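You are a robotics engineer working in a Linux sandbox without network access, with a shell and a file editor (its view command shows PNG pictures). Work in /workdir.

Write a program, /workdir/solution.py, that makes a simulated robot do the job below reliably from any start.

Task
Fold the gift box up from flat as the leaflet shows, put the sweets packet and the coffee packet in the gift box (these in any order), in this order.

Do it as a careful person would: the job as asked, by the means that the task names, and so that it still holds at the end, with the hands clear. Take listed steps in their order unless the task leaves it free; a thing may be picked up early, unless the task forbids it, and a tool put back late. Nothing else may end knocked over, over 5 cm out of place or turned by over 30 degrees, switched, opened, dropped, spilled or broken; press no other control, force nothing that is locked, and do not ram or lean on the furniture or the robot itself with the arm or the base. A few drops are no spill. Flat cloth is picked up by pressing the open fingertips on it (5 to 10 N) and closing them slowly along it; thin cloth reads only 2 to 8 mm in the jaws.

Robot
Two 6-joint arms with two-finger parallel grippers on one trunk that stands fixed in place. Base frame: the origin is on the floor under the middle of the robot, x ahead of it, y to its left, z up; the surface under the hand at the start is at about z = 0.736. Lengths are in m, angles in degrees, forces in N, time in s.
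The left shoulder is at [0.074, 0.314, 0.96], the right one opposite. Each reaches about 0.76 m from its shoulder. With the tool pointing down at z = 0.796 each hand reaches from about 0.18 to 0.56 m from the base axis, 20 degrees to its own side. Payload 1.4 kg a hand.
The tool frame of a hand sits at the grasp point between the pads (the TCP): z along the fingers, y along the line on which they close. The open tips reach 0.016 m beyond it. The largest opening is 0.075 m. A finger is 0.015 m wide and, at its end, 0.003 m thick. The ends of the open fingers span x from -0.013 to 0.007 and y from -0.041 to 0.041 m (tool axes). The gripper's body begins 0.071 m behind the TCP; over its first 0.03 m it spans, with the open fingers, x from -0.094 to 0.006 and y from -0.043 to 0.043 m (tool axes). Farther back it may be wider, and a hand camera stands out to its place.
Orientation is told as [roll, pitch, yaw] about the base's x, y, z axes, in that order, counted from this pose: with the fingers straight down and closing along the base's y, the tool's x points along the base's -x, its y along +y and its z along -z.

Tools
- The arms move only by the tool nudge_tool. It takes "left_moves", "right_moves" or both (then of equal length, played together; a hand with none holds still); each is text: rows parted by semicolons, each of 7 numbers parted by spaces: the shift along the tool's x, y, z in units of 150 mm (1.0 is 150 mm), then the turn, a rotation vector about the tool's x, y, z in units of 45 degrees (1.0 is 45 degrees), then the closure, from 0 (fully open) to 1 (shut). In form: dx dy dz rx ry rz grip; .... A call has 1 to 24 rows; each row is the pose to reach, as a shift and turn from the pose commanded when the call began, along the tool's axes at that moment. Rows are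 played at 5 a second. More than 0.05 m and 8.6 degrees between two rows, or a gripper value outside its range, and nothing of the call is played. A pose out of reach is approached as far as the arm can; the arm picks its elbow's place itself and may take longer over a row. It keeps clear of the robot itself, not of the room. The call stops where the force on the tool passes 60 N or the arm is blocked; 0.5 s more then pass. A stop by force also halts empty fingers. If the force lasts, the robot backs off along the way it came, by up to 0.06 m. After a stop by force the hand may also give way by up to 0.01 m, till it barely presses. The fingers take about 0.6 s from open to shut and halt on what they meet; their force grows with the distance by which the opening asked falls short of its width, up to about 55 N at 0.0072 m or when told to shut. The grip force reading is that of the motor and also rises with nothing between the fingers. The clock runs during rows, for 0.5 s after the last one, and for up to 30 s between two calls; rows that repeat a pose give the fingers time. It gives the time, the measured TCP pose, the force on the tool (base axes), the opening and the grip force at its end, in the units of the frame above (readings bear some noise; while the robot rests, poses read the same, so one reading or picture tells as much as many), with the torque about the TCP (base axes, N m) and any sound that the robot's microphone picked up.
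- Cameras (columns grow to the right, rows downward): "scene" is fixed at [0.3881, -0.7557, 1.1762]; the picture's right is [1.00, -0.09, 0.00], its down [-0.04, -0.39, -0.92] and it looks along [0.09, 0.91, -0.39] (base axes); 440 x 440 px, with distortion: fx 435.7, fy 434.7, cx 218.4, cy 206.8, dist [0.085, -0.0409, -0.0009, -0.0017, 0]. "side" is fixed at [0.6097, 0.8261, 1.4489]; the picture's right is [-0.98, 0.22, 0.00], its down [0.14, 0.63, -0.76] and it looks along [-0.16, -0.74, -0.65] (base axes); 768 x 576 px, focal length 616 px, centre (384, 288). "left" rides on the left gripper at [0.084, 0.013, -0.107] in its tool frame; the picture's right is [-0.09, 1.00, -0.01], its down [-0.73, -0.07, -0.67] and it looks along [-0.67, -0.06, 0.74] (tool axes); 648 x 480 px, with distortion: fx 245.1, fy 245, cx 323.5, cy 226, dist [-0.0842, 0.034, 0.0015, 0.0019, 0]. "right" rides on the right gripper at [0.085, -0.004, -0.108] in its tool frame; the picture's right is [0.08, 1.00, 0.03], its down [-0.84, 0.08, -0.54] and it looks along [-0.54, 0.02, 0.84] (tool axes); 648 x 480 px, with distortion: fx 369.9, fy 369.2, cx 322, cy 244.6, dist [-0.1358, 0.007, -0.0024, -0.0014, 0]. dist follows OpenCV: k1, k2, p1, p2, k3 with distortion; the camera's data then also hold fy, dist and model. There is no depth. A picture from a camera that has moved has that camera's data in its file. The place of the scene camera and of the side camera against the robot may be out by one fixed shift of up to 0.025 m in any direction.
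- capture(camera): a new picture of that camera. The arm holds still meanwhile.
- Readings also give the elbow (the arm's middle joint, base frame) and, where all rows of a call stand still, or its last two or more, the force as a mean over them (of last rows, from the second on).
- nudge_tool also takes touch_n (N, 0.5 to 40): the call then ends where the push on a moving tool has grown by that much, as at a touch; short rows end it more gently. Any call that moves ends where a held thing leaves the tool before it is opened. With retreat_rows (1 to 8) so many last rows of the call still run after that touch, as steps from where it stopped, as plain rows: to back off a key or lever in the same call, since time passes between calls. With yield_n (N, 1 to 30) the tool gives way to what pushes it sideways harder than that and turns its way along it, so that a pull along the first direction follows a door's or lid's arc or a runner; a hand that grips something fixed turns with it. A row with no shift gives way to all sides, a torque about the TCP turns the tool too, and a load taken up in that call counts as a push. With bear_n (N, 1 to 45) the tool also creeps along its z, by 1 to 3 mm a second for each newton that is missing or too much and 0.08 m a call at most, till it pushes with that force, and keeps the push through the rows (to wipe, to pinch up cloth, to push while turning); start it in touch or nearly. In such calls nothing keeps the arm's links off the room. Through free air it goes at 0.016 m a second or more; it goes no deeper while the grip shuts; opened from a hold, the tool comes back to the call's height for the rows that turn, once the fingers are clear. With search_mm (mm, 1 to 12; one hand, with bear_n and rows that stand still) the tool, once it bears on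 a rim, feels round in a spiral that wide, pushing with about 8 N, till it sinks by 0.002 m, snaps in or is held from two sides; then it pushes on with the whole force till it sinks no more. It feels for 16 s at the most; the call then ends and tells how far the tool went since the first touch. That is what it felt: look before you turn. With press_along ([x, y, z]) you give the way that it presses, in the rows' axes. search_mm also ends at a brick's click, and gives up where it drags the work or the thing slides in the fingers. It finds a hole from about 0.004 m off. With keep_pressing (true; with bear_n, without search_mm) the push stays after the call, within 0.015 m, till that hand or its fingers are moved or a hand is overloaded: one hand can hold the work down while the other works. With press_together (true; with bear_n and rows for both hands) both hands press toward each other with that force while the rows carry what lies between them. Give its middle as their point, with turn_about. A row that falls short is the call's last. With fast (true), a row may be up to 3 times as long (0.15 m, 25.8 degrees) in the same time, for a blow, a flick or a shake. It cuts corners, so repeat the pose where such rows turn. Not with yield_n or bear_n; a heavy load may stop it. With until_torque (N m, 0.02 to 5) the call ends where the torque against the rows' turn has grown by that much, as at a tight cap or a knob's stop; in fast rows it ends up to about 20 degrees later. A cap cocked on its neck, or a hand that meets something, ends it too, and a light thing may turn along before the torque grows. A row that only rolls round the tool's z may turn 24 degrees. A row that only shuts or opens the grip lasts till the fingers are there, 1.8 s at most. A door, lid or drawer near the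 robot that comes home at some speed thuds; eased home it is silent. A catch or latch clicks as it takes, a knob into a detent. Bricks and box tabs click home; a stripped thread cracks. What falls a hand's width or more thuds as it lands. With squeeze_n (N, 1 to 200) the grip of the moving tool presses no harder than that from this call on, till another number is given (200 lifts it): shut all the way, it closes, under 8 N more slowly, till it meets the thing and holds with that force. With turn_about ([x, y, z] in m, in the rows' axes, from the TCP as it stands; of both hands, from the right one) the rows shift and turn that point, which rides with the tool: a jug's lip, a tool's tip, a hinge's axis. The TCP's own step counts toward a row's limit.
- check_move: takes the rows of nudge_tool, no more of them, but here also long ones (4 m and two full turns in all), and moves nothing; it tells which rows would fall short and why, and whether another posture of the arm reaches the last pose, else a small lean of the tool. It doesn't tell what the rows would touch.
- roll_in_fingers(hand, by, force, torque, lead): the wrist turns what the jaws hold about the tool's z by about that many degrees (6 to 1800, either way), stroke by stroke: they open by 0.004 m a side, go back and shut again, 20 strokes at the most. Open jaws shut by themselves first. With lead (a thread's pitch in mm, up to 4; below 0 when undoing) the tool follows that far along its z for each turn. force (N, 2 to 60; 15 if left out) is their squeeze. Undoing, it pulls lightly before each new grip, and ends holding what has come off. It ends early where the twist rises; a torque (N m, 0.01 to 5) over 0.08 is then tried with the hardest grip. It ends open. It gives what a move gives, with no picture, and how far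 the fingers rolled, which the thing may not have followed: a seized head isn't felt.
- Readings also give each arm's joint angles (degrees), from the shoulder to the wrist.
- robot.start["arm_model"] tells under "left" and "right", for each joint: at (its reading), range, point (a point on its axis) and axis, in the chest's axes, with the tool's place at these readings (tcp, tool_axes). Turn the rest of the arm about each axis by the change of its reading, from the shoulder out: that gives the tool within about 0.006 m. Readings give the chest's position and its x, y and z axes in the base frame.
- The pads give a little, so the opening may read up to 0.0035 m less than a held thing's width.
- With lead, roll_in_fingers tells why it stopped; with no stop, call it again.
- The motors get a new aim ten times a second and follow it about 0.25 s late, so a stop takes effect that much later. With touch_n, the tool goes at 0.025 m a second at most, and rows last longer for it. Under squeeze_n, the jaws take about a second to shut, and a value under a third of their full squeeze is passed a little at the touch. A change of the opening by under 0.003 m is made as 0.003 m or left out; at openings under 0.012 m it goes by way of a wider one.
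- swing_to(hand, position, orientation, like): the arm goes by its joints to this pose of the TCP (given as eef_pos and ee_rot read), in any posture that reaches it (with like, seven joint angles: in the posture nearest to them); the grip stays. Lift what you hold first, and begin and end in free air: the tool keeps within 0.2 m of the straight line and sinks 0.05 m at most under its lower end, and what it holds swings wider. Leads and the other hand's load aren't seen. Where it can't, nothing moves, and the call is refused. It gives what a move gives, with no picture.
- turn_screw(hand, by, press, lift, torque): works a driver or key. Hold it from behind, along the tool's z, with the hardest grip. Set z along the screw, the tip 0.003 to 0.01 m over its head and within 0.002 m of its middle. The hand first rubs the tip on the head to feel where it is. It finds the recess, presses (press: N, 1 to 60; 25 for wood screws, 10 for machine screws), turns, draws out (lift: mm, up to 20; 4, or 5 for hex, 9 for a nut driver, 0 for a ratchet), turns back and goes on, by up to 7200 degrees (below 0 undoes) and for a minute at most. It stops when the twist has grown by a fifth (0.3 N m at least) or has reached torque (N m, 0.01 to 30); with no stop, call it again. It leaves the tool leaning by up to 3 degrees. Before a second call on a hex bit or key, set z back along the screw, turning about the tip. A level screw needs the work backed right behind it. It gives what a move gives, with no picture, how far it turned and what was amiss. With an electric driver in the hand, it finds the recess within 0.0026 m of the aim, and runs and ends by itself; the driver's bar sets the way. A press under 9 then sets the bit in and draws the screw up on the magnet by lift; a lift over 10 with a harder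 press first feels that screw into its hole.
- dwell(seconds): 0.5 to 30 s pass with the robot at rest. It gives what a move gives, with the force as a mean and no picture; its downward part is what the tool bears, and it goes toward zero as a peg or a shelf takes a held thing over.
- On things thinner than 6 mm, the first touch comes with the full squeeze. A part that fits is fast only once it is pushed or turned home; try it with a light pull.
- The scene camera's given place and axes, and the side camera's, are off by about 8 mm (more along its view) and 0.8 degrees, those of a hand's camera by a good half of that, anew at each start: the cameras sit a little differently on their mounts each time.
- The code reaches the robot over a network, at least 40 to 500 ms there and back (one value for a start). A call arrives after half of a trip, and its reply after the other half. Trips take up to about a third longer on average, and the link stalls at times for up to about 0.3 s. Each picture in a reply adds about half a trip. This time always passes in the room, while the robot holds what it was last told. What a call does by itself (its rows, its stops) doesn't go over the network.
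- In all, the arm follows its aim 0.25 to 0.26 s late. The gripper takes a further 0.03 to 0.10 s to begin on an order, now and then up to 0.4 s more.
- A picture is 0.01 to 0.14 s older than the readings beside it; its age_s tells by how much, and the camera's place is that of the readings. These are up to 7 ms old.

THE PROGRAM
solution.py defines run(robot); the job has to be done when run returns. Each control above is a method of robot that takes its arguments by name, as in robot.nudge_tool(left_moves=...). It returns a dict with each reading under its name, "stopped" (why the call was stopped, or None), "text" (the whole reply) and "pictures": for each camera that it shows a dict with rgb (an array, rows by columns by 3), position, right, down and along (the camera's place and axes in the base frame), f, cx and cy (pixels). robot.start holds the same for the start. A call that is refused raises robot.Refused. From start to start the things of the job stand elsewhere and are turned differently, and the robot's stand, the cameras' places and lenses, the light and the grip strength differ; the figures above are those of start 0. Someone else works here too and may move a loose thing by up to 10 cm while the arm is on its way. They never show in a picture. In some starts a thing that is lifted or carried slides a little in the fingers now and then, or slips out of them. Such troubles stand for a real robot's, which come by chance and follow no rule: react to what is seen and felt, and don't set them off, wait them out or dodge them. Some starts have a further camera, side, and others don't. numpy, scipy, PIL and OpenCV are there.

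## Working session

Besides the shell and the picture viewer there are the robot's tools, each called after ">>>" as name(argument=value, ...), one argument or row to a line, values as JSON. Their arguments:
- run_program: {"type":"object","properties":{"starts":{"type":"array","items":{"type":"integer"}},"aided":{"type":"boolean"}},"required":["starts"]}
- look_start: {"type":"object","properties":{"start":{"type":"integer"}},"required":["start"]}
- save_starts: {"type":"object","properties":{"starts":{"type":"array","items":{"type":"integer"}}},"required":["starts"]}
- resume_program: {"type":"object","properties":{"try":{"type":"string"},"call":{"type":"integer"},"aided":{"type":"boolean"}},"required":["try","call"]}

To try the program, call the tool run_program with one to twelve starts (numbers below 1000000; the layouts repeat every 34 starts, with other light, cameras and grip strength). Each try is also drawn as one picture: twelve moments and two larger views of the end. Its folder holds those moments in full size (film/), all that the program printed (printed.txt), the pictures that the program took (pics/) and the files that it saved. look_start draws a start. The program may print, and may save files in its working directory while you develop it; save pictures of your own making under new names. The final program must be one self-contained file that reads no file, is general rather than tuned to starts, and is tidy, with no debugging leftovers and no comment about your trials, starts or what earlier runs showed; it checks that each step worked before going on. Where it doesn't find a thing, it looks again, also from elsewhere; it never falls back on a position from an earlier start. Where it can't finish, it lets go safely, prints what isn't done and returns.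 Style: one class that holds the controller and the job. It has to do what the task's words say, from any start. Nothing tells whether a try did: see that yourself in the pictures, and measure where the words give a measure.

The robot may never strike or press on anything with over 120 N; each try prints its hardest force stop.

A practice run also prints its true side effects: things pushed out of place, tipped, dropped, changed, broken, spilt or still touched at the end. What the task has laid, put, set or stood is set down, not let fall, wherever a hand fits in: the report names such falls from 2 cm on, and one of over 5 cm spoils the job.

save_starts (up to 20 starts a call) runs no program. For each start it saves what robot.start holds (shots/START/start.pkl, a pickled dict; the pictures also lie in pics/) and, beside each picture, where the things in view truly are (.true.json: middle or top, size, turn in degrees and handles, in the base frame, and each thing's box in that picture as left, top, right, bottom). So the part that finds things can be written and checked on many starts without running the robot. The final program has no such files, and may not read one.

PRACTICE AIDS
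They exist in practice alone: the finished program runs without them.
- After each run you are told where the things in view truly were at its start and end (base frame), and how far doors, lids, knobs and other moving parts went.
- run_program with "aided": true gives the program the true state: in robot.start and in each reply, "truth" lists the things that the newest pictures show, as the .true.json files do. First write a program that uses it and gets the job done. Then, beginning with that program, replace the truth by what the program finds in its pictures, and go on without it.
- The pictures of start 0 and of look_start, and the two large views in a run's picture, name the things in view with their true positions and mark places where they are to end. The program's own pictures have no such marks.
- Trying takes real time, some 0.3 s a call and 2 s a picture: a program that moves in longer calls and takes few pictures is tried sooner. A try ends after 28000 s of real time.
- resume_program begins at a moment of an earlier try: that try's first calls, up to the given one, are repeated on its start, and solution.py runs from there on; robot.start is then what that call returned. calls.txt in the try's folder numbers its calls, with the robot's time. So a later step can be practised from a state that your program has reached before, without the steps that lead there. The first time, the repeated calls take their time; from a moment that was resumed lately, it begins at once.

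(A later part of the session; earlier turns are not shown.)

```bash
cd /workdir && ls && wc -l src/*.py && cat dev/cfg.py && cat dev/build.sh dev/final.sh && cat dev/sol_dev.py
```

```text
dev
pics
runs
shots
solution.py
src
start0
tmp
  238 src/a_base.py
  271 src/b_arms.py
  331 src/c_sight.py
  269 src/d_setup.py
  328 src/e_fold.py
   80 src/f_job.py
 1517 total
NOSIDE=lambda n:n%2==1 and n!=59
TRUTH=False
STOP='fold_ends'
SNAP=()
EXP=None
GO_ON=False
DEC=0
#!/bin/bash
cd /workdir; cat src/[a-z]_*.py > dev/prog.py; python3 -c "import ast;ast.parse(open('dev/prog.py').read())"
#!/bin/bash
# builds the standalone solution.py
cd /workdir; dev/build.sh; grep -v '^\s*self\.note(' dev/prog.py > solution.py; python3 -c "import ast;ast.parse(open('solution.py').read())"; python3 -m pyflakes solution.py 2>/dev/null; wc -l solution.py; awk 'length>120{print FILENAME":"FNR": "length}' solution.py
import sys; sys.path.insert(0,'/workdir/dev')
from devrun import Dev
def run(robot):
    Dev(robot).work()
```

```bash
cd /workdir && cat src/e_fold.py
```

```text
    # ---------------------------------------------------------------- the long walls

    def at(self, place, turn, opening=None, force=(0, 0, 0), point=TIP):
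        """A way point given in the box frame."""
        box = self.on_table(self.place())
        return key(carry(box, place), box[:3, :3] @ turn, opening, box[:3, :3] @ force, point)

    def prying(self, side, wall, roll, width=68):
        """A way point with one fingertip on the floor and the other rolled up with the wall's edge."""
        edge = WALL_CREASE + WALL_HEIGHT * cos(self.angle("wall", wall))
        return self.at((wall * (edge + 1 - width), side * 45, CARD), rot(-wall * roll * Y) @ across(side, 0),
                       force=-34 * Z, point=fingertip(-side * wall, width))

    def break_crease(self, side, wall):
        """Lifts a flat wall a little: one finger pins the floor, the other grips the edge and rolls up."""
        beyond = WALL_CREASE + WALL_HEIGHT * cos(self.angle("wall", wall)) + self.margins[0]
        landing = rot(wall * 2.5 * Y) @ across(side, 0)
        over = self.at((wall * beyond, side * 45, 10), landing, OPEN, point=fingertip(side * wall, OPEN))
        landed = self.at((wall * (beyond - OPEN / 2), side * 45, CARD / 2), landing, force=-3 * Z)
        self.travel({side: raised(over, 60)})
        self.doubt([("wall", wall)], [12], range(0, 60, 2))
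        self.move(side, over, step=10, free=True)
        self.move(side, landed, changed(landed, force=-30 * Z), step=4, force_step=6)
        self.note("landed", side)
        self.move(side, self.aim(side, opening=45), hold=4, squeeze_n=18)
        self.note("sq", side)
        if self.width(side) > 54:
            rolls = [self.prying(side, wall, roll, self.width(side)) for roll in np.linspace(0, 29, 10)]
            self.move(side, *rolls, hold=15)
            self.note("roll", side)
            self.move(side, raised(rolls[5], 0), turn_step=5)
        self.move(side, raised(self.aim(side), 3), force_step=8)
        self.grip(side, OPEN)
        self.look()
        if self.angle("wall", wall) < 3:
            self.margins = np.roll(self.margins, -1)

    @staticmethod
    def wall_span(angle, depth):
        """The opening at which the jaws just hold a wall; below 82 degrees it lies slantwise in them."""
        slant = np.maximum(0, 82 - angle)
        return CARD / cos(slant) + depth * tan(slant)

    def astride(self, side, wall, angle, depth=26, slack=(0, 0), lowest=None, press=0):
        """A way point with the jaws round a wall's edge: shut, or with slack outside and inside it."""
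        lean = rot(wall * (90 - max(angle, 82)) * Y)
        turn = lean @ across(side)
        width = min(OPEN, self.wall_span(angle, depth) + sum(slack))
        edge = (wall * WALL_CREASE, side * 60, CARD / 2) + rot(wall * (90 - angle) * Y) @ (wall * CARD / 2, 0, WALL_HEIGHT)
        place = edge + lean @ (wall * (slack[0] - width / 2), 0, -depth)
        if lowest is not None:
            place += lean[:, 2] * (lowest - place[2] + np.abs(turn[2, :2]) @ (6, width / 2 + 3.3)) / lean[2, 2]
        return self.at(place, turn, width if any(slack) else 0, -press * Z)

    def wedge_up(self, side, wall):
        """Shuts the jaws on a slanting wall, which sets it upright, and creases it beyond that."""
        angle = self.angle("wall", wall)
        depth = min(30, WALL_HEIGHT * sin(angle) - 2)
        around = self.astride(side, wall, angle, depth, (7, 17), lowest=1)
        self.travel({side: raised(around, 70)})
        self.doubt([("wall", wall)], [60], range(0, 110, 3))
        self.move(side, raised(around, 9), step=12, free=True)
        self.move(side, around, self.astride(side, wall, angle, depth, (-4, 28), lowest=1), step=5, hold=2)
        self.note("down", side)
        self.state[SLOT["box"]] -= 3 * wall * rot(self.place()[2] * Z) @ X
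        self.move(side, self.astride(side, wall, angle, depth, lowest=1), hold=4, squeeze_n=30)
        self.note("sq", side)
        angles = np.arange(angle, 82, 0.25)
        rows = np.cumsum(np.maximum(-np.gradient(self.wall_span(angles, depth)) / 2, 0.25 / 4))
        self.move(side, *(self.astride(side, wall, passed, depth)
                          for passed in np.interp(np.arange(1, rows[-1] + 1), rows, angles)), hold=2)
        self.note("up", side)
        self.move(side, *(self.astride(side, wall, passed, depth, press=5) for passed in np.linspace(82, 114, 7)),
                  hold=14, squeeze_n=60)
        self.note("114", side)
        if not 1 < self.width(side) < 8:
            raise RuntimeError("the wall has slipped out of the jaws")
        self.move(side, *(self.astride(side, wall, passed, depth) for passed in np.linspace(110, 88, 5)))
        for_other_wall = self.station(side * self.sideways(), 105 if wall == FAR else 70)
        self.draw_box(side, wall, self.station() if self.stands(-wall) else for_other_wall, depth)
        self.note("drawn", side)
        self.grip(side, 40)
        self.look()

    def draw_box(self, side, wall, goal, depth=26):
        """Draws the box to a place by the wall in the jaws; it is turned near the robot."""
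        start = self.place()
        turning = abs(sin(start[2]))
        midway = goal[0] - 30 * turning, goal[1] + (side * 100 - goal[1]) * turning, start[2]
        path = []
        for place in np.linspace(midway, goal, 2 + int(abs(start[2]) / 8)):
            self.state[SLOT["box"]] = place
            path.append(self.astride(side, wall, 88, depth))
        self.move(side, *path, step=15)

    def stands(self, wall):
        return self.angle("wall", wall) > 42

    def turn_frame_round(self):
        """The blank is the same from both ends, so its frame may be taken either way round."""
        self.state[SLOT["box"][2]] -= np.copysign(180, self.place()[2])
        for wall, angle in [(wall, self.angle("wall", -wall)) for wall in WALLS]:
            self.assume(("wall", wall), angle, 1)

    def strain(self, side, wall):
        """How awkward it is for a hand to raise a wall where the blank lies now."""
        ends = [self.prying(side, wall, roll) for roll in (-6, 32)]
        ends += [self.astride(side, wall, angle, 14) for angle in (15, 118)]
        if self.stands(wall) or not self.reaches(side, *ends):
            return np.inf
        spot = ends[0].pose[:2, 3]
        stretch = abs(length(spot - self.arms[side].points[0, :2]) - 380)
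        too_near = max(0, max(290, self.table_edge + 10 + 0.18 * abs(spot[1])) - spot[0])
        return stretch + 4 * too_near + 1.5 * abs(self.place()[2]) - 200 * (self.angle("wall", wall) > 6)

    def raise_wall(self):
        """Takes the handiest of the long walls a step further."""
        options = []
        for turned in (True, False):
            self.turn_frame_round()
            options += [(self.strain(side, wall), turned, side, wall) for side, wall in product(SIDES, WALLS)]
        strain, turned, side, wall = min(options)
        if np.isinf(strain):
            self.pull_blank_nearer()
            return
        if turned:
            self.turn_frame_round()
        self.note(f"{WALL_NAME[wall]} {strain:.0f} {turned}", side)
        self.stand_aside(-side)
        if self.angle("wall", wall) < 10:
            self.break_crease(side, wall)
        else:
            self.wedge_up(side, wall)

    def hold(self, side, wall, y=0):
        """Has one hand hold the box down at its station by a wall, which it keeps upright."""
        if self.holder != (side, wall):
            self.release()
            angle = self.angle("wall", wall)
            around = self.astride(side, wall, angle, slack=(14, 18))
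            self.travel({side: raised(around, 55)})
            self.doubt([("wall", wall)], [88], range(30, 120, 3))
            self.move(side, around, free=True)
            self.move(side, self.astride(side, wall, angle), hold=4, squeeze_n=50)
            self.move(side, *(self.astride(side, wall, passed) for passed in np.linspace(angle, 88, 8)))
            self.note("pinched", side)
            self.holder = side, wall
        elif length(self.place() - self.station(y)) < 15 and self.width(side) > 1:
            return
        if not 1 < self.width(side) < 8:
            raise RuntimeError("the wall is not in the jaws")
        self.draw_box(side, wall, self.station(y))
        self.move(side, self.astride(side, wall, 88, press=8), hold=1)
        self.look()

    def push(self, side, *way_points, **options):
        """Works on the held box. The holding arm braces itself, and tells how far the box gave way."""
        braced = self.aim(-side, force=-way_points[-1].force * (0.8, 0.8, 0) - 10 * Z)
        self.move_both({side: way_points, -side: [self.aim(-side)] * (len(way_points) - 1) + [braced]}, **options)
        self.state[SLOT["box"][:2]] = self.anchor + carry(self.tool(-side), TIP)[:2]

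    def release(self):
        if self.holder:
            self.hold(*self.holder)
            (side, wall), self.holder = self.holder, None
            self.doubt([("wall", wall)], [80], range(30, 120, 3))
            self.move(side, self.aim(side, opening=38, force=0 * Z), hold=2)
            self.look()

    def push_wall_over(self, wall):
        """Folds a wall far inward, so that it springs back no farther than upright."""
        self.hold(RIGHT, -wall)

        def behind(angle, push=0, clear=0):
            x, z = (WALL_HEIGHT * cos(angle) + 7, 44) if angle < 90 else (47 * cos(angle), 47 * sin(angle))
            force = push * np.array([-wall * sin(angle), 0, cos(angle)])
            return self.at((wall * (WALL_CREASE + x + clear), 50, CARD + z), across(LEFT), 0, force)

        start = self.angle("wall", wall)
        self.travel({LEFT: raised(behind(start, clear=12), 50)})
        self.doubt([("wall", wall)], [82], range(30, 120, 3))
        self.move(LEFT, behind(start, clear=12), free=True)
        self.push(LEFT, behind(start), behind(95, 3), step=6)
        for push in np.linspace(4, 18, 12):
            x, _, z = carry(inverse(self.on_table(self.place())) @ self.tool(LEFT), TIP)
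            reached = np.arctan2(z - CARD, wall * x - WALL_CREASE) / RAD
            self.note(f"at{reached:.0f} f{push:.0f}", LEFT)
            if reached > 152:
                break
            self.push(LEFT, behind(max(reached + 8, 100), push), step=5, force_step=2)
        self.push(LEFT, self.aim(LEFT), hold=15)
        self.note("over", LEFT)
        self.push(LEFT, *(behind(angle, 1) for angle in np.linspace(140, 80, 6)), behind(80, clear=8))
        self.look()

    # ---------------------------------------------------------------- the ears and the ends

    def fold_ear(self, wall, side):
        """Pushes an ear far round, so that it springs back to stand across the box's end."""
        self.hold(-side, wall)
        lean = rot(wall * (90 - max(75, self.angle("wall", wall))) * Y)

        def behind(angle):
            offset = lean @ rot(side * wall * angle * Z) @ (wall * (5 + 8 * abs(sin(angle))), side * 40, 38)
            return self.at((wall * WALL_CREASE, side * EAR_CREASE, CARD / 2) + offset, across(side, 22), 0)

        start = self.angle("ear", wall, side) - 25
        self.travel({side: raised(behind(start), 50)})
        self.doubt([("ear", wall, side)], [88], range(-12, 130, 3))
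        self.move(side, behind(start), free=True)
        self.move(side, *(behind(angle) for angle in np.linspace(start, 155, 18)), hold=18)
        self.note("ear", side)
        self.move(side, *(behind(angle) for angle in range(145, 55, -15)))
        self.look()

    def at_end(self, side, out, height, lean, opening=0, force=(0, 0), finger=1):
        """A way point for the outer (1) or inner (-1) fingertip, the hand leaning out over the end."""
        return self.at((3 * max(0, lean - 45) - 8, side * out, height), rot(-side * lean * X) @ facing(0), opening,
                       (0, side * force[0], force[1]), fingertip(side * finger, opening))

    def doubt_end(self, side):
        shapes = (0, 0), (20, 25), (55, 10), (55, 35), (50, 60), (90, 5)
        self.doubt([(part, side) for part in ("outer", "top", "inner")], (90, 75, 103),
                   [(outer, *shape) for outer in range(0, 71, 5) for shape in shapes] + [(85, 75, 103), (90, 75, 103)])

    def raise_end(self, side, bent):
        """Tips the box to get a finger under its end flap, and pushes the outer wall upright.

        A straight flap is first swung up by its end, until it stays raised enough to reach the outer wall.
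        """
        held, under = self.aim(-side), 160 if bent else 215
        self.travel({side: self.at_end(side, 280, 90, 55)})
        self.move_both({-side: [raised(held, 35)], side: [self.at_end(side, 255, 12, 55)]}, free=True)
        self.move(side, self.at_end(side, under, 6, 55), step=12)
        self.move_both({-side: [held], side: [self.at_end(side, under - 10, 28, 55)]}, step=8)
        self.note("lift", side)
        if not bent:
            self.push(side, *(self.at_end(side, *spot, 55) for spot in ((185, 60), (152, 82), (128, 88))),
                      step=10, hold=10)
            self.note("swung", side)
            self.push(side, *(self.at_end(side, *spot, 55) for spot in ((165, 72), (195, 40), (160, 17))), step=12)
            self.note("back", side)
        self.push(side, self.at_end(side, 146, 29, 55), self.at_end(side, 130, 41, 55),
                  self.at_end(side, END_CREASE, 44, 55, force=(-3, 0)), step=8, hold=15)
        self.note("upright", side)

    def rolling(self, side, bend):
        """A way point with one finger on the inner wall, bent over so far, and one backing the outer wall."""
        out = END_CREASE - END_TOP * sin(bend / 2) - 41 * sin(bend) + CARD * cos(bend)
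        height = CARD / 2 + END_HEIGHT + END_TOP * cos(bend / 2) + 41 * cos(bend) + CARD * sin(bend)
        lean = np.interp(bend, (0, 90, 130), (45, 25, 0))
        return self.at_end(side, out, height, lean, (117 - out) / cos(lean),
                           (-2.5 * cos(bend), -2.5 * sin(bend)), finger=-1)

    def roll_end_over(self, side):
        """Stands the outer wall up and rolls the inner wall over the ears, also if it was bent before."""
        lying = self.angle("outer", side) < 25
        bent = self.angle("top", side) + self.angle("inner", side) > 60
        if lying:
            self.fold_ears(side)
        self.hold(-side, FAR, -side * 50)
        self.doubt_end(side)
        if bent and not lying:
            self.travel({side: self.at_end(side, 185, 100, 45, 60)})
            self.move(side, self.at_end(side, 180, 22, 45, 60), free=True)
            ahead = self.at_end(side, 140, 28, 45, 60), self.at_end(side, 112, 40, 40, 60, (-2, 0))
        else:
            self.raise_end(side, bent)
            ahead = self.at_end(side, 118, 60, 50), self.at_end(side, 120, 97, 45)
        if not (bent and lying):
            self.push(side, *ahead, step=10)
            self.push(side, *(self.rolling(side, bend) for bend in np.arange(90 * bent, 136, 3.75)), hold=4)
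            self.note("rolled", side)
            self.push(side, self.at_end(side, 114, 14, 0, 36, (0, -3)), step=4, hold=6)
            self.note("deep", side)
            self.seat_tabs(side)
        self.look()

    def seat_tabs(self, side):
        """Shuts the jaws slowly while they stroke down the double wall, so that its tabs catch in their slots."""
        def astride(height, opening, push=0):
            return self.at_end(side, 107 + opening / 2, height, 0, opening, (0, -push))

        self.move(side, *(self.at_end(side, 114, 12, 0, opening, (0, -2)) for opening in np.linspace(33, 13.2, 7)),
                  hold=2)
        self.note("narrow", side)
        for delay in (2, 3, 1, 2):
            if self.clicks:
                break
            self.move(side, astride(26, 13.2, -4), step=8, hold=2)
            self.note("top", side)
            stroke = enumerate(np.linspace((24, -2), (10, 3), 5))
            self.move(side, *(astride(height, 13.2 if row < delay else 9.3, push) for row, (height, push) in stroke),
                      hold=3, squeeze_n=16)
            self.note("stroke", side)
            self.move(side, astride(14, 9.3), astride(14, 13.2), hold=2, squeeze_n=200)
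        self.move(side, astride(14, 26), hold=2)

    def press_end_home(self, side):
        """Presses on a rolled end's top, the fingertips staggered across its inner edge, until the tabs click."""
        top = self.at((0, side * (END_CREASE - 8), END_HEIGHT + 4), facing(side * 35), 11)
        self.withdraw({side: raised(top, 25)})
        self.move(side, raised(top, 8), free=True)
        self.move(side, top, changed(top, force=-19 * Z), force_step=2.5, hold=10)
        self.note("press", side)
        landed = self.lag(side)[2] < 20
        self.move(side, top, force_step=6)
        if landed and self.clicks:
            self.note_locked(side)
        else:
            self.doubt_end(side)
        self.look()

    def stays_rolled(self, side):
        return self.clicks or self.angle("outer", side) > 75

    def lock_end(self, side):
        self.achieve(f"rolling the {SIDE_NAME[side]} end over", lambda: self.stays_rolled(side),
                     lambda: self.roll_end_over(side), 6)
        self.hold(-side, FAR, -side * 50)
        self.press_end_home(side)
        if self.stays_rolled(side) and not self.clicks:
            self.withdraw({side: self.at_end(side, 122, 85, 0, 35)})
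            self.doubt_end(side)
            self.move(side, self.at_end(side, 120, 20, 0, 35), step=8)
            self.seat_tabs(side)
            self.look()
```

```bash
cd /workdir && cat src/a_base.py src/b_arms.py
```

```text
"""Folds the flat gift box up and puts the sweets packet and the coffee packet into it.

Lengths are in mm, angles in degrees and forces in N. The box frame lies on the table under the
middle of the box's floor: x runs across the box away from the robot, y along it to the left.
A side (of the box, and the hand that works there) is LEFT or RIGHT, a long wall is NEAR or FAR.
"""
import re
from itertools import product
from types import SimpleNamespace

import cv2
import numpy as np
from scipy.spatial.transform import Rotation

LEFT, RIGHT = SIDES = 1, -1
NEAR, FAR = WALLS = -1, 1
SIDE_NAME = {LEFT: "left", RIGHT: "right"}
WALL_NAME = {NEAR: "near", FAR: "far"}
X, Y, Z = np.eye(3)
RAD = np.pi / 180

# The arms: what each joint yields to a load, and how far it trails its aim by friction.
MOVING_JOINTS = [0, 1, 3, 4, 5, 6]
STIFFNESS = np.array([80, 80, 80, 20, 10, 10]) * 1000 * RAD ** 2
TRAIL_UP = np.array([0.42, 1.0, 0.95, 1.3, 1.22, 1.0])
TRAIL_DOWN = -np.array([0.42, 1.65, 1.05, 1.5, 1.25, 1.1])
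FOREARM_OFFSET = 60
OPEN = 75
TIP = 16 * Z
TIP_CORNERS = np.array([(5.5, -39.5, 14.5), (5.5, 39.5, 14.5)])
TABLE_HEIGHT = 736

# The blank: where its creases lie, and how far its flaps reach.
CARD = 3
WALL_CREASE, WALL_HEIGHT = 66.5, 58.5
EAR_CREASE = 104.8
END_CREASE, END_HEIGHT, END_TOP = 108.3, 58, 6.7

# How far outside a flat wall's edge a finger is set down, at one try after another.
EDGE_MARGINS = 4, 7, 4, 2, 9

PACKETS = {"sweets": (95, 50, 30), "coffee": (86, 48, 34)}


def sin(angle):
    return np.sin(angle * RAD)


def cos(angle):
    return np.cos(angle * RAD)


def tan(angle):
    return np.tan(angle * RAD)


def length(vectors):
    return np.linalg.norm(vectors, axis=-1)


def unit(vectors):
    return vectors / (length(vectors)[..., None] + 1e-12)


def rot(vector):
    """The matrix of a turn about a vector, by as many degrees as it is long."""
    return cv2.Rodrigues(np.asarray(vector, float) * RAD)[0]


def rot_vector(turn):
    return Rotation.from_matrix(turn).as_rotvec(degrees=True)


def pose(place, turn=np.eye(3)):
    frame = np.eye(4)
    frame[:3, :3], frame[:3, 3] = turn, place
    return frame


def pose_from_axes(metres, axes):
    left, _, right = np.linalg.svd(np.transpose(axes))
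    return pose(np.multiply(metres, 1000), left @ right)


def inverse(frame):
    return pose(-frame[:3, :3].T @ frame[:3, 3], frame[:3, :3].T)


def carry(frame, points):
    return np.asarray(points) @ frame[:3, :3].T + frame[:3, 3]


def hinged(point, vector):
    """The motion of a turn about a line through a point."""
    turn = rot(vector)
    return pose(point - turn @ point, turn)


def difference(first, second):
    """Shift and turn from one pose to another, in the axes of the first."""
    change = inverse(first) @ second
    return change[:3, 3], rot_vector(change[:3, :3])


def between(first, second, share):
    shift, turn = difference(first, second)
    return first @ pose(shift * share, rot(turn * share))


def slide_twists(axes):
    return np.hstack([axes, np.zeros_like(axes)])


def turn_twists(points, axes):
    return np.hstack([np.cross(points, axes), axes]) * RAD


def wrenches(points, forces):
    """Forces at points, in the form whose product with a twist is the work done along it."""
    return np.hstack([forces, np.cross(points, forces)])


def facing(yaw, pitch=0):
    """A tool orientation: fingers down, then pitched away from the hand's camera."""
    return rot(yaw * Z) @ rot(-pitch * Y) @ np.diag([-1.0, 1, -1])


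def across(side, pitch=20):
    """The orientation in which a hand's jaws close across the box, its camera on its own side."""
    return facing(-side * 90, pitch)


def fingertip(finger, opening):
    return TIP + finger * opening / 2 * Y


def key(place, turn, opening=None, force=(0, 0, 0), point=TIP):
    """A way point: a point of the tool at a place, where it pushes with a force."""
    return SimpleNamespace(pose=pose(place - turn @ point, turn), opening=opening,
                           force=np.array(force, float), point=point)


def changed(original, **changes):
    return SimpleNamespace(**{**vars(original), **changes})


def raised(way_point, height, **changes):
    """A way point moved straight up, without its push."""
    return changed(way_point, pose=pose(height * Z) @ way_point.pose, force=0 * Z, **changes)


def blank_panels():
    """The panels of the flat blank, each with its outline and the crease to its parent."""
    panels = {}

    def add(name, parent, point, axis, outline, mirror):
        corners = cv2.convexHull(np.float32(outline) * np.float32(mirror))[:, 0]
        panels[name] = SimpleNamespace(
            parent=parent, point=point + CARD / 2 * Z, axis=axis,
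            corners=np.c_[corners, np.full(len(corners), CARD / 2)],
            creases=panels[parent].creases + [name] if parent else [])

    def strip(start, end, half_width, end_half_width):
        return [(-half_width, start), (half_width, start), (end_half_width, end), (-end_half_width, end)]

    add("floor", None, 0 * Z, Z, strip(-END_CREASE, END_CREASE, WALL_CREASE, WALL_CREASE), (1, 1))
    for wall in WALLS:
        outline = list(product((WALL_CREASE, WALL_CREASE + WALL_HEIGHT), (-105.5, 105.5)))
        add(("wall", wall), "floor", wall * WALL_CREASE * X, -wall * Y, outline, (wall, 1))
        for side in SIDES:
            outline = [(70, 105), (123, 105), (120.5, 144), (107, 168), (70, 168)]
            add(("ear", wall, side), ("wall", wall), side * EAR_CREASE * Y, side * X, outline, (wall, side))
    for side in SIDES:
        parent, start = "floor", END_CREASE
        for part, size, widths in (("outer", END_HEIGHT, (67.5, 67.5)), ("top", END_TOP, (64, 64)),
                                   ("inner", 57.5, (64, 61.5))):
            add((part, side), parent, side * start * Y, side * X, strip(start, start + size, *widths), (1, side))
            parent, start = (part, side), start + size
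    return panels


def rim_points(panels, spacing=7):
    """Points along the rims of all panels, with their directions and whether the card is cut there."""
    rows = []
    for index, (name, panel) in enumerate(panels.items()):
        creases = [other for other in panels.values() if other is panel or other.parent == name]
        for start, end in zip(panel.corners, np.roll(panel.corners, -1, axis=0)):
            count = int(length(end - start) / spacing)
            cut = all(length(np.cross((start + end) / 2 - crease.point, crease.axis)) > 2 for crease in creases)
            rows += [(start + (end - start) * (i + 0.5) / count, unit(end - start), index, cut)
                     for i in range(count)]
    place, along, panel, cut = map(np.array, zip(*rows))
    return SimpleNamespace(place=place, along=along, panel=panel, cut=cut)


def estimate_layout(panels):
    """Where each estimated quantity lies in the state vector, and how uncertain it is at first."""
    spreads = {"box": [100, 100, 30], "table": [8]}
    spreads.update({name: [0.3] for name, panel in panels.items() if panel.parent})
    for side in SIDES:
        spreads["mount", side] = [3.5, 3.5, 6] + [0.45] * 3
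        spreads["offsets", side] = [0.8, 0.8, 1.2, 2.2, 2, 2]
        spreads["play", side] = [0.22, 0.18, 0.22, 0.3, 0.3, 0.3]
    for camera in ("scene", "side"):
        spreads["mount", camera] = [16] * 3 + [0.8] * 3
    ends = np.cumsum([len(spread) for spread in spreads.values()])
    slots = {name: np.arange(end - len(spread), end) for (name, spread), end in zip(spreads.items(), ends)}
    return slots, np.concatenate(list(spreads.values()))


PANELS = blank_panels()
CREASES = list(PANELS)[1:]
RIM = rim_points(PANELS)
SLOT, FIRST_SPREAD = estimate_layout(PANELS)


def project(view, camera, points):
    """The pixels of points for a camera frame; points out of the lens's field land far outside."""
    x, y, depth = np.moveaxis(carry(inverse(camera), points), -1, 0)
    x, y = x / np.maximum(depth, 1), y / np.maximum(depth, 1)
    k1, k2, p1, p2, k3 = view.distortion
    r2 = x * x + y * y
    gain = 1 + k1 * r2 + k2 * r2 ** 2 + k3 * r2 ** 3
    bent = np.stack([x * gain + 2 * p1 * x * y + p2 * (r2 + 2 * x * x),
                     y * gain + 2 * p2 * x * y + p1 * (r2 + 2 * y * y)], axis=-1)
    in_field = (depth > 10) & (r2 < 3.5) & (1 + 3 * k1 * r2 + 5 * k2 * r2 ** 2 > 0.15)
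    return np.where(in_field[..., None], view.centre + view.focal * bent, -1000)


def sample(image, pixels):
    """The values of an image on a two-dimensional array of pixels; zero outside it."""
    return cv2.remap(np.asarray(image, np.float32), pixels.astype(np.float32), None, cv2.INTER_LINEAR)


def disc(radius):
    return cv2.getStructuringElement(cv2.MORPH_ELLIPSE, (2 * int(radius) + 1,) * 2)


class GiftBoxPacker:
    """The controller of both arms, the estimate of what lies where, and the job."""

    def __init__(self, robot):
        self.robot = robot
        self.reading = robot.start
        self.arms = {side: self.describe_arm(side) for side in SIDES}
        self.fixed_cameras = [name for name in ("scene", "side") if name in robot.start["pictures"]]
        self.state = np.zeros(len(FIRST_SPREAD))
        self.state[SLOT["table"]] = TABLE_HEIGHT
        self.covariance = np.diag(FIRST_SPREAD ** 2)
        self.whites = {}
        self.doubts = {}
        self.views = []
        self.packets = {}
        self.table_edge = None
        self.holder = None
        self.anchor = None
        self.margins = EDGE_MARGINS
        self.carried = None
        self.packed = set()
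        self.clicks = 0
        self.locked = set()
        for side in SIDES:
            self.take_up_reading(side)

    # ---------------------------------------------------------------- kinematics

    def describe_arm(self, side):
        model = self.robot.start["arm_model"][SIDE_NAME[side]]
        picture = self.robot.start["pictures"][SIDE_NAME[side]]
        chest = np.array(self.robot.start["chest position"])
        angles, limits, points, axes = (np.array(model[name], float)[MOVING_JOINTS]
                                        for name in ("at", "range", "point", "axis"))
        camera = pose_from_axes(picture["position"], [picture[name] for name in ("right", "down", "along")])
        return SimpleNamespace(angles=angles, limits=limits.T, points=(points + chest) * 1000, axes=unit(axes),
                               tool=pose_from_axes(model["tcp"] + chest, model["tool_axes"]),
                               camera=inverse(self.read_pose(side)) @ camera,
                               bias=np.zeros(6), trail=np.zeros(6), opening=OPEN)

    def skeleton(self, side, joints):
        """The tool pose at these joint angles, and a point and the axis of each joint."""
        arm = self.arms[side]
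        frame, points, axes = np.eye(4), [], []
        for point, axis, angle in zip(arm.points, arm.axes, joints - arm.angles):
            points.append(carry(frame, point))
            axes.append(frame[:3, :3] @ axis)
            frame = frame @ hinged(point, axis * angle)
        return frame @ arm.tool, points, axes

    def forward(self, side, joints):
        """The tool pose at these joint angles, and the twist of each joint."""
        tool, points, axes = self.skeleton(side, joints)
        return tool, turn_twists(points, axes)

    def backward(self, side, goal, joints, margin=3):
        """The joint angles near the given ones that come closest to a pose, and by how much they miss."""
        low, high = self.arms[side].limits + np.outer((1, -1), (1, 1, 4, 1, 1, 1)) * margin
        joints = np.clip(joints, low, high)
        for _ in range(40):
            tool, twists = self.forward(side, joints)
            error = np.r_[goal[:3, 3] - tool[:3, 3], rot_vector(goal[:3, :3] @ tool[:3, :3].T)]
            slope = np.hstack([twists[:, :3] + np.cross(twists[:, 3:], tool[:3, 3]), twists[:, 3:] / RAD])
            damping = 5e-4 * (1 + length(error) ** 1.5) * np.eye(6)
            step = np.linalg.solve(slope @ slope.T + damping, slope @ error)
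            slope[(joints <= low) & (step < 0) | (joints >= high) & (step > 0)] = 0
            step = np.linalg.solve(slope @ slope.T + damping, slope @ error)
            if np.abs(step).max() < 0.002:
                break
            joints = np.clip(joints + step * min(1, 23 / np.abs(step).max()), low, high)
        return joints, length(error)

    def posture(self, side, goal):
        """Like backward, from the postures in which the arm works over the table."""
        options = []
        for wrist in (0, -90, 90):
            options.append(self.backward(side, goal, np.array([-side * 25, 50, 50, 30, 90, wrist])))
            if options[-1][1] < 0.2:
                break
        return min(options, key=lambda option: option[1])

    def reaches(self, side, *way_points):
        return all(self.posture(side, way_point.pose)[1] < 1 for way_point in way_points)

    def leaning(self, side, turn, places, point=TIP):
        """An orientation, leant outward by as little as lets the hand reach all these places."""
        outward = unit((places[0] - self.arms[side].points[0]) * (1, 1, 0))
        for lean in range(0, 61, 6):
            leant = rot(lean * np.cross(outward, Z)) @ turn
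            if self.reaches(side, *(key(place + 12 * outward, leant, point=point) for place in places)):
                return leant
        raise RuntimeError(f"the {SIDE_NAME[side]} hand does not reach that far")

    def read(self, side, quantity):
        return np.array(self.reading[f"{SIDE_NAME[side]}_{quantity}"], float)

    def read_pose(self, side):
        turn = Rotation.from_euler("xyz", self.read(side, "ee_rot"), degrees=True).as_matrix()
        return pose(self.read(side, "eef_pos") * 1000, turn @ facing(0))

    def read_joints(self, side):
        return self.backward(side, self.read_pose(side), self.read(side, "joint angles")[MOVING_JOINTS], 0)[0]

    def width(self, side):
        return float(self.read(side, "width")) * 1000

    def offsets(self, side):
        """What has to be added to an arm's joint readings to give the true angles."""
        return self.state[SLOT["offsets", side]]

    def tool(self, side):
        """Where the tool truly is."""
        return self.forward(side, self.read_joints(side) + self.offsets(side))[0]

    def aim(self, side, **changes):
        """The way point that a hand was last sent to."""
        arm = self.arms[side]
        last = SimpleNamespace(pose=self.forward(side, arm.goal + self.offsets(side))[0],
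                               opening=arm.opening, force=arm.force, point=arm.point)
        return changed(last, **changes)

    def last_order(self, side):
        return self.aim(side, pose=self.forward(side, self.arms[side].motors)[0])

    def lag(self, side):
        return carry(self.aim(side).pose, TIP) - carry(self.tool(side), TIP)

    # ---------------------------------------------------------------- motion

    def take_up_reading(self, side):
        """Goes on from where an arm is, when it is not known how far its last order was played."""
        arm = self.arms[side]
        arm.goal = self.read_joints(side)
        arm.motors = arm.goal + arm.bias + 0.7 * arm.trail
        arm.push, arm.force, arm.point = np.zeros(6), 0 * Z, TIP

    def plan(self, side, way_points):
        """Motor aims that lead the joints by their friction and by what the wanted push bends them."""
        arm = changed(self.arms[side])
        reached = self.read_joints(side) + arm.push
        arm.trail = np.clip(arm.motors - arm.bias - reached, TRAIL_DOWN, TRAIL_UP)
        orders = [self.last_order(side)]
        for way_point in way_points:
            joints, miss = self.backward(side, way_point.pose, arm.goal + self.offsets(side))
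            if miss > 20:
                raise RuntimeError(f"a pose is out of the {SIDE_NAME[side]} arm's reach")
            tool, twists = self.forward(side, joints)
            arm.goal = joints - self.offsets(side)
            arm.opening, arm.force, arm.point = way_point.opening, way_point.force, way_point.point
            arm.push = twists @ wrenches(carry(tool, arm.point), arm.force) / STIFFNESS
            travel = arm.goal + arm.push - reached
            moving = np.abs(travel) > 0.08
            arm.trail = np.where(moving, np.where(travel > 0, TRAIL_UP, TRAIL_DOWN), arm.trail)
            reached = reached + travel * moving
            arm.motors = np.clip(arm.goal + arm.push + arm.trail + arm.bias, *(arm.limits + [[0.6], [-0.6]]))
            orders.append(changed(way_point, pose=self.forward(side, arm.motors)[0]))
        return arm, orders

    @staticmethod
    def subdivide(paths, step, turn_step, force_step):
        """Cuts the legs of both hands' paths into equally many short pieces."""
        pieces = {side: [] for side in paths}
        for leg in range(max(map(len, paths.values())) - 1):
            legs = {side: (path + path[-1:] * (leg + 2))[leg:leg + 2] for side, path in paths.items()}
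            count = max(np.max(length([*difference(start.pose, end.pose), end.force - start.force])
                               / (step, turn_step, force_step)) for start, end in legs.values())
            for (side, (start, end)), share in product(legs.items(), np.linspace(0, 1, int(count) + 2)[1:]):
                pieces[side].append(SimpleNamespace(
                    pose=between(start.pose, end.pose, share),
                    **{name: (1 - share) * getattr(start, name) + share * getattr(end, name)
                       for name in ("opening", "force", "point")}))
        return pieces

    def move_both(self, paths, step=25, turn_step=6, force_step=4, hold=0, free=False, **options):
        """Leads the hands through their way points; a free move teaches what the joints fall short by."""
        whole = {side: [self.aim(side)] for side in paths}
        for side, path in paths.items():
            for way_point in path:
                kept = way_point.opening is None
                whole[side].append(changed(way_point, opening=whole[side][-1].opening) if kept else way_point)
        before = {side: self.read_joints(side) for side in paths}
        plans = {side: self.plan(side, pieces)
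                 for side, pieces in self.subdivide(whole, step, turn_step, force_step).items()}
        self.arms.update({side: arm for side, (arm, _) in plans.items()})
        self.play({side: orders + orders[-1:] * hold for side, (_, orders) in plans.items()}, options)
        for side in paths if free else ():
            arm, joints = self.arms[side], self.read_joints(side)
            arm.bias = arm.bias + 0.7 * np.clip(arm.goal - joints, -1.7, 1.7) * (np.abs(joints - before[side]) > 0.3)

    def play(self, orders, options):
        """Sends motor aims to the robot, the first of each hand being the one that it holds now."""
        rows = {side: orders[side][:1] + pieces for side, pieces in self.subdivide(orders, 48, 8.3, np.inf).items()}
        while max(map(len, rows.values())) > 1:
            moves = {f"{SIDE_NAME[side]}_moves": "; ".join(self.row_text(path[0], row) for row in path[1:25])
                     for side, path in rows.items()}
            try:
                self.reading = self.listen(self.robot.nudge_tool(**moves, **options))
                trouble = "would meet" in self.reading["text"] and "the robot is in its own way"
            except self.robot.Refused as refusal:
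                trouble = f"a move was refused: {refusal}"
            if trouble:
                for side in rows:
                    self.take_up_reading(side)
                raise RuntimeError(trouble)
            if self.reading["stopped"]:
                self.handle_stop(rows)
                break
            rows = {side: path[24:] for side, path in rows.items()}

    def handle_stop(self, rows):
        """A stop takes both arms' aims back. If a flap has merely come off a finger, they are sent again."""
        lost_touch = re.search(r"row (\d+).*left the tool", self.reading["stopped"])
        if not lost_touch or self.carried is not None:
            for side in SIDES:
                self.take_up_reading(side)
                self.arms[side].motors = self.arms[side].goal
            raise RuntimeError(self.reading["stopped"])
        rest = {side: [self.last_order(side)] for side in SIDES}
        rest.update({side: path[min(int(lost_touch[1]), len(path) - 1):] for side, path in rows.items()})
        self.play({side: [changed(path[0], pose=self.read_pose(side)), *path] for side, path in rest.items()}, {})

    def listen(self, reply):
        self.clicks += reply["text"].partition("heard:")[2].partition("\n")[0].count("click")
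        return reply

    @staticmethod
    def row_text(origin, order):
        shift, turn = difference(origin.pose, order.pose)
        numbers = *(shift / 150), *(turn / 45), np.clip(1 - order.opening / OPEN, 0, 1)
        return " ".join(f"{number:.5f}" for number in numbers)

    def move(self, side, *way_points, **options):
        self.move_both({side: way_points}, **options)

    def travel(self, goals):
        """Through free air: the fingertips go straight, the wrists turn as their joints allow."""
        paths = {}
        for side, goal in goals.items():
            joints = self.arms[side].goal + self.offsets(side), self.posture(side, goal.pose)[0]
            tips = carry(self.aim(side).pose, TIP), carry(goal.pose, TIP)
            paths[side] = [key(tip, self.forward(side, angles)[0][:3, :3], goal.opening)
                           for tip, angles in zip(np.linspace(*tips, 6)[1:-1], np.linspace(*joints, 6)[1:-1])]
            paths[side].append(goal)
        self.move_both(paths, step=40, turn_step=8, hold=1, squeeze_n=200)

    def grip(self, side, opening, **options):
        """Opens or shuts the jaws, and waits until they have come to rest."""
        for _ in range(8):
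            before = self.width(side)
            self.move(side, self.aim(side, opening=opening), hold=2, **options)
            if min(abs(self.width(side) - before), abs(self.width(side) - opening)) < 1.5:
                break

    def rise(self, side, height, **changes):
        """Takes the fingertips straight up to a height over the table, if they are lower."""
        missing = self.table() + height - carry(self.aim(side).pose, TIP)[2]
        self.move(side, raised(self.aim(side), max(missing, 0), **changes))

    def synchronise(self, side):
        """Gives an arm in free air an absolute aim, which the later relative moves count from."""
        arm = self.arms[side]
        joints = self.read_joints(side)
        goal = self.forward(side, joints)[0]
        angles = Rotation.from_matrix(goal[:3, :3] @ facing(0)).as_euler("xyz", degrees=True)
        try:
            self.reading = self.listen(self.robot.swing_to(
                hand=SIDE_NAME[side], position=(goal[:3, 3] / 1000).tolist(), orientation=angles.tolist()))
        except self.robot.Refused:
            return
        arm.goal, arm.motors, arm.bias = joints, joints, np.zeros(6)
```

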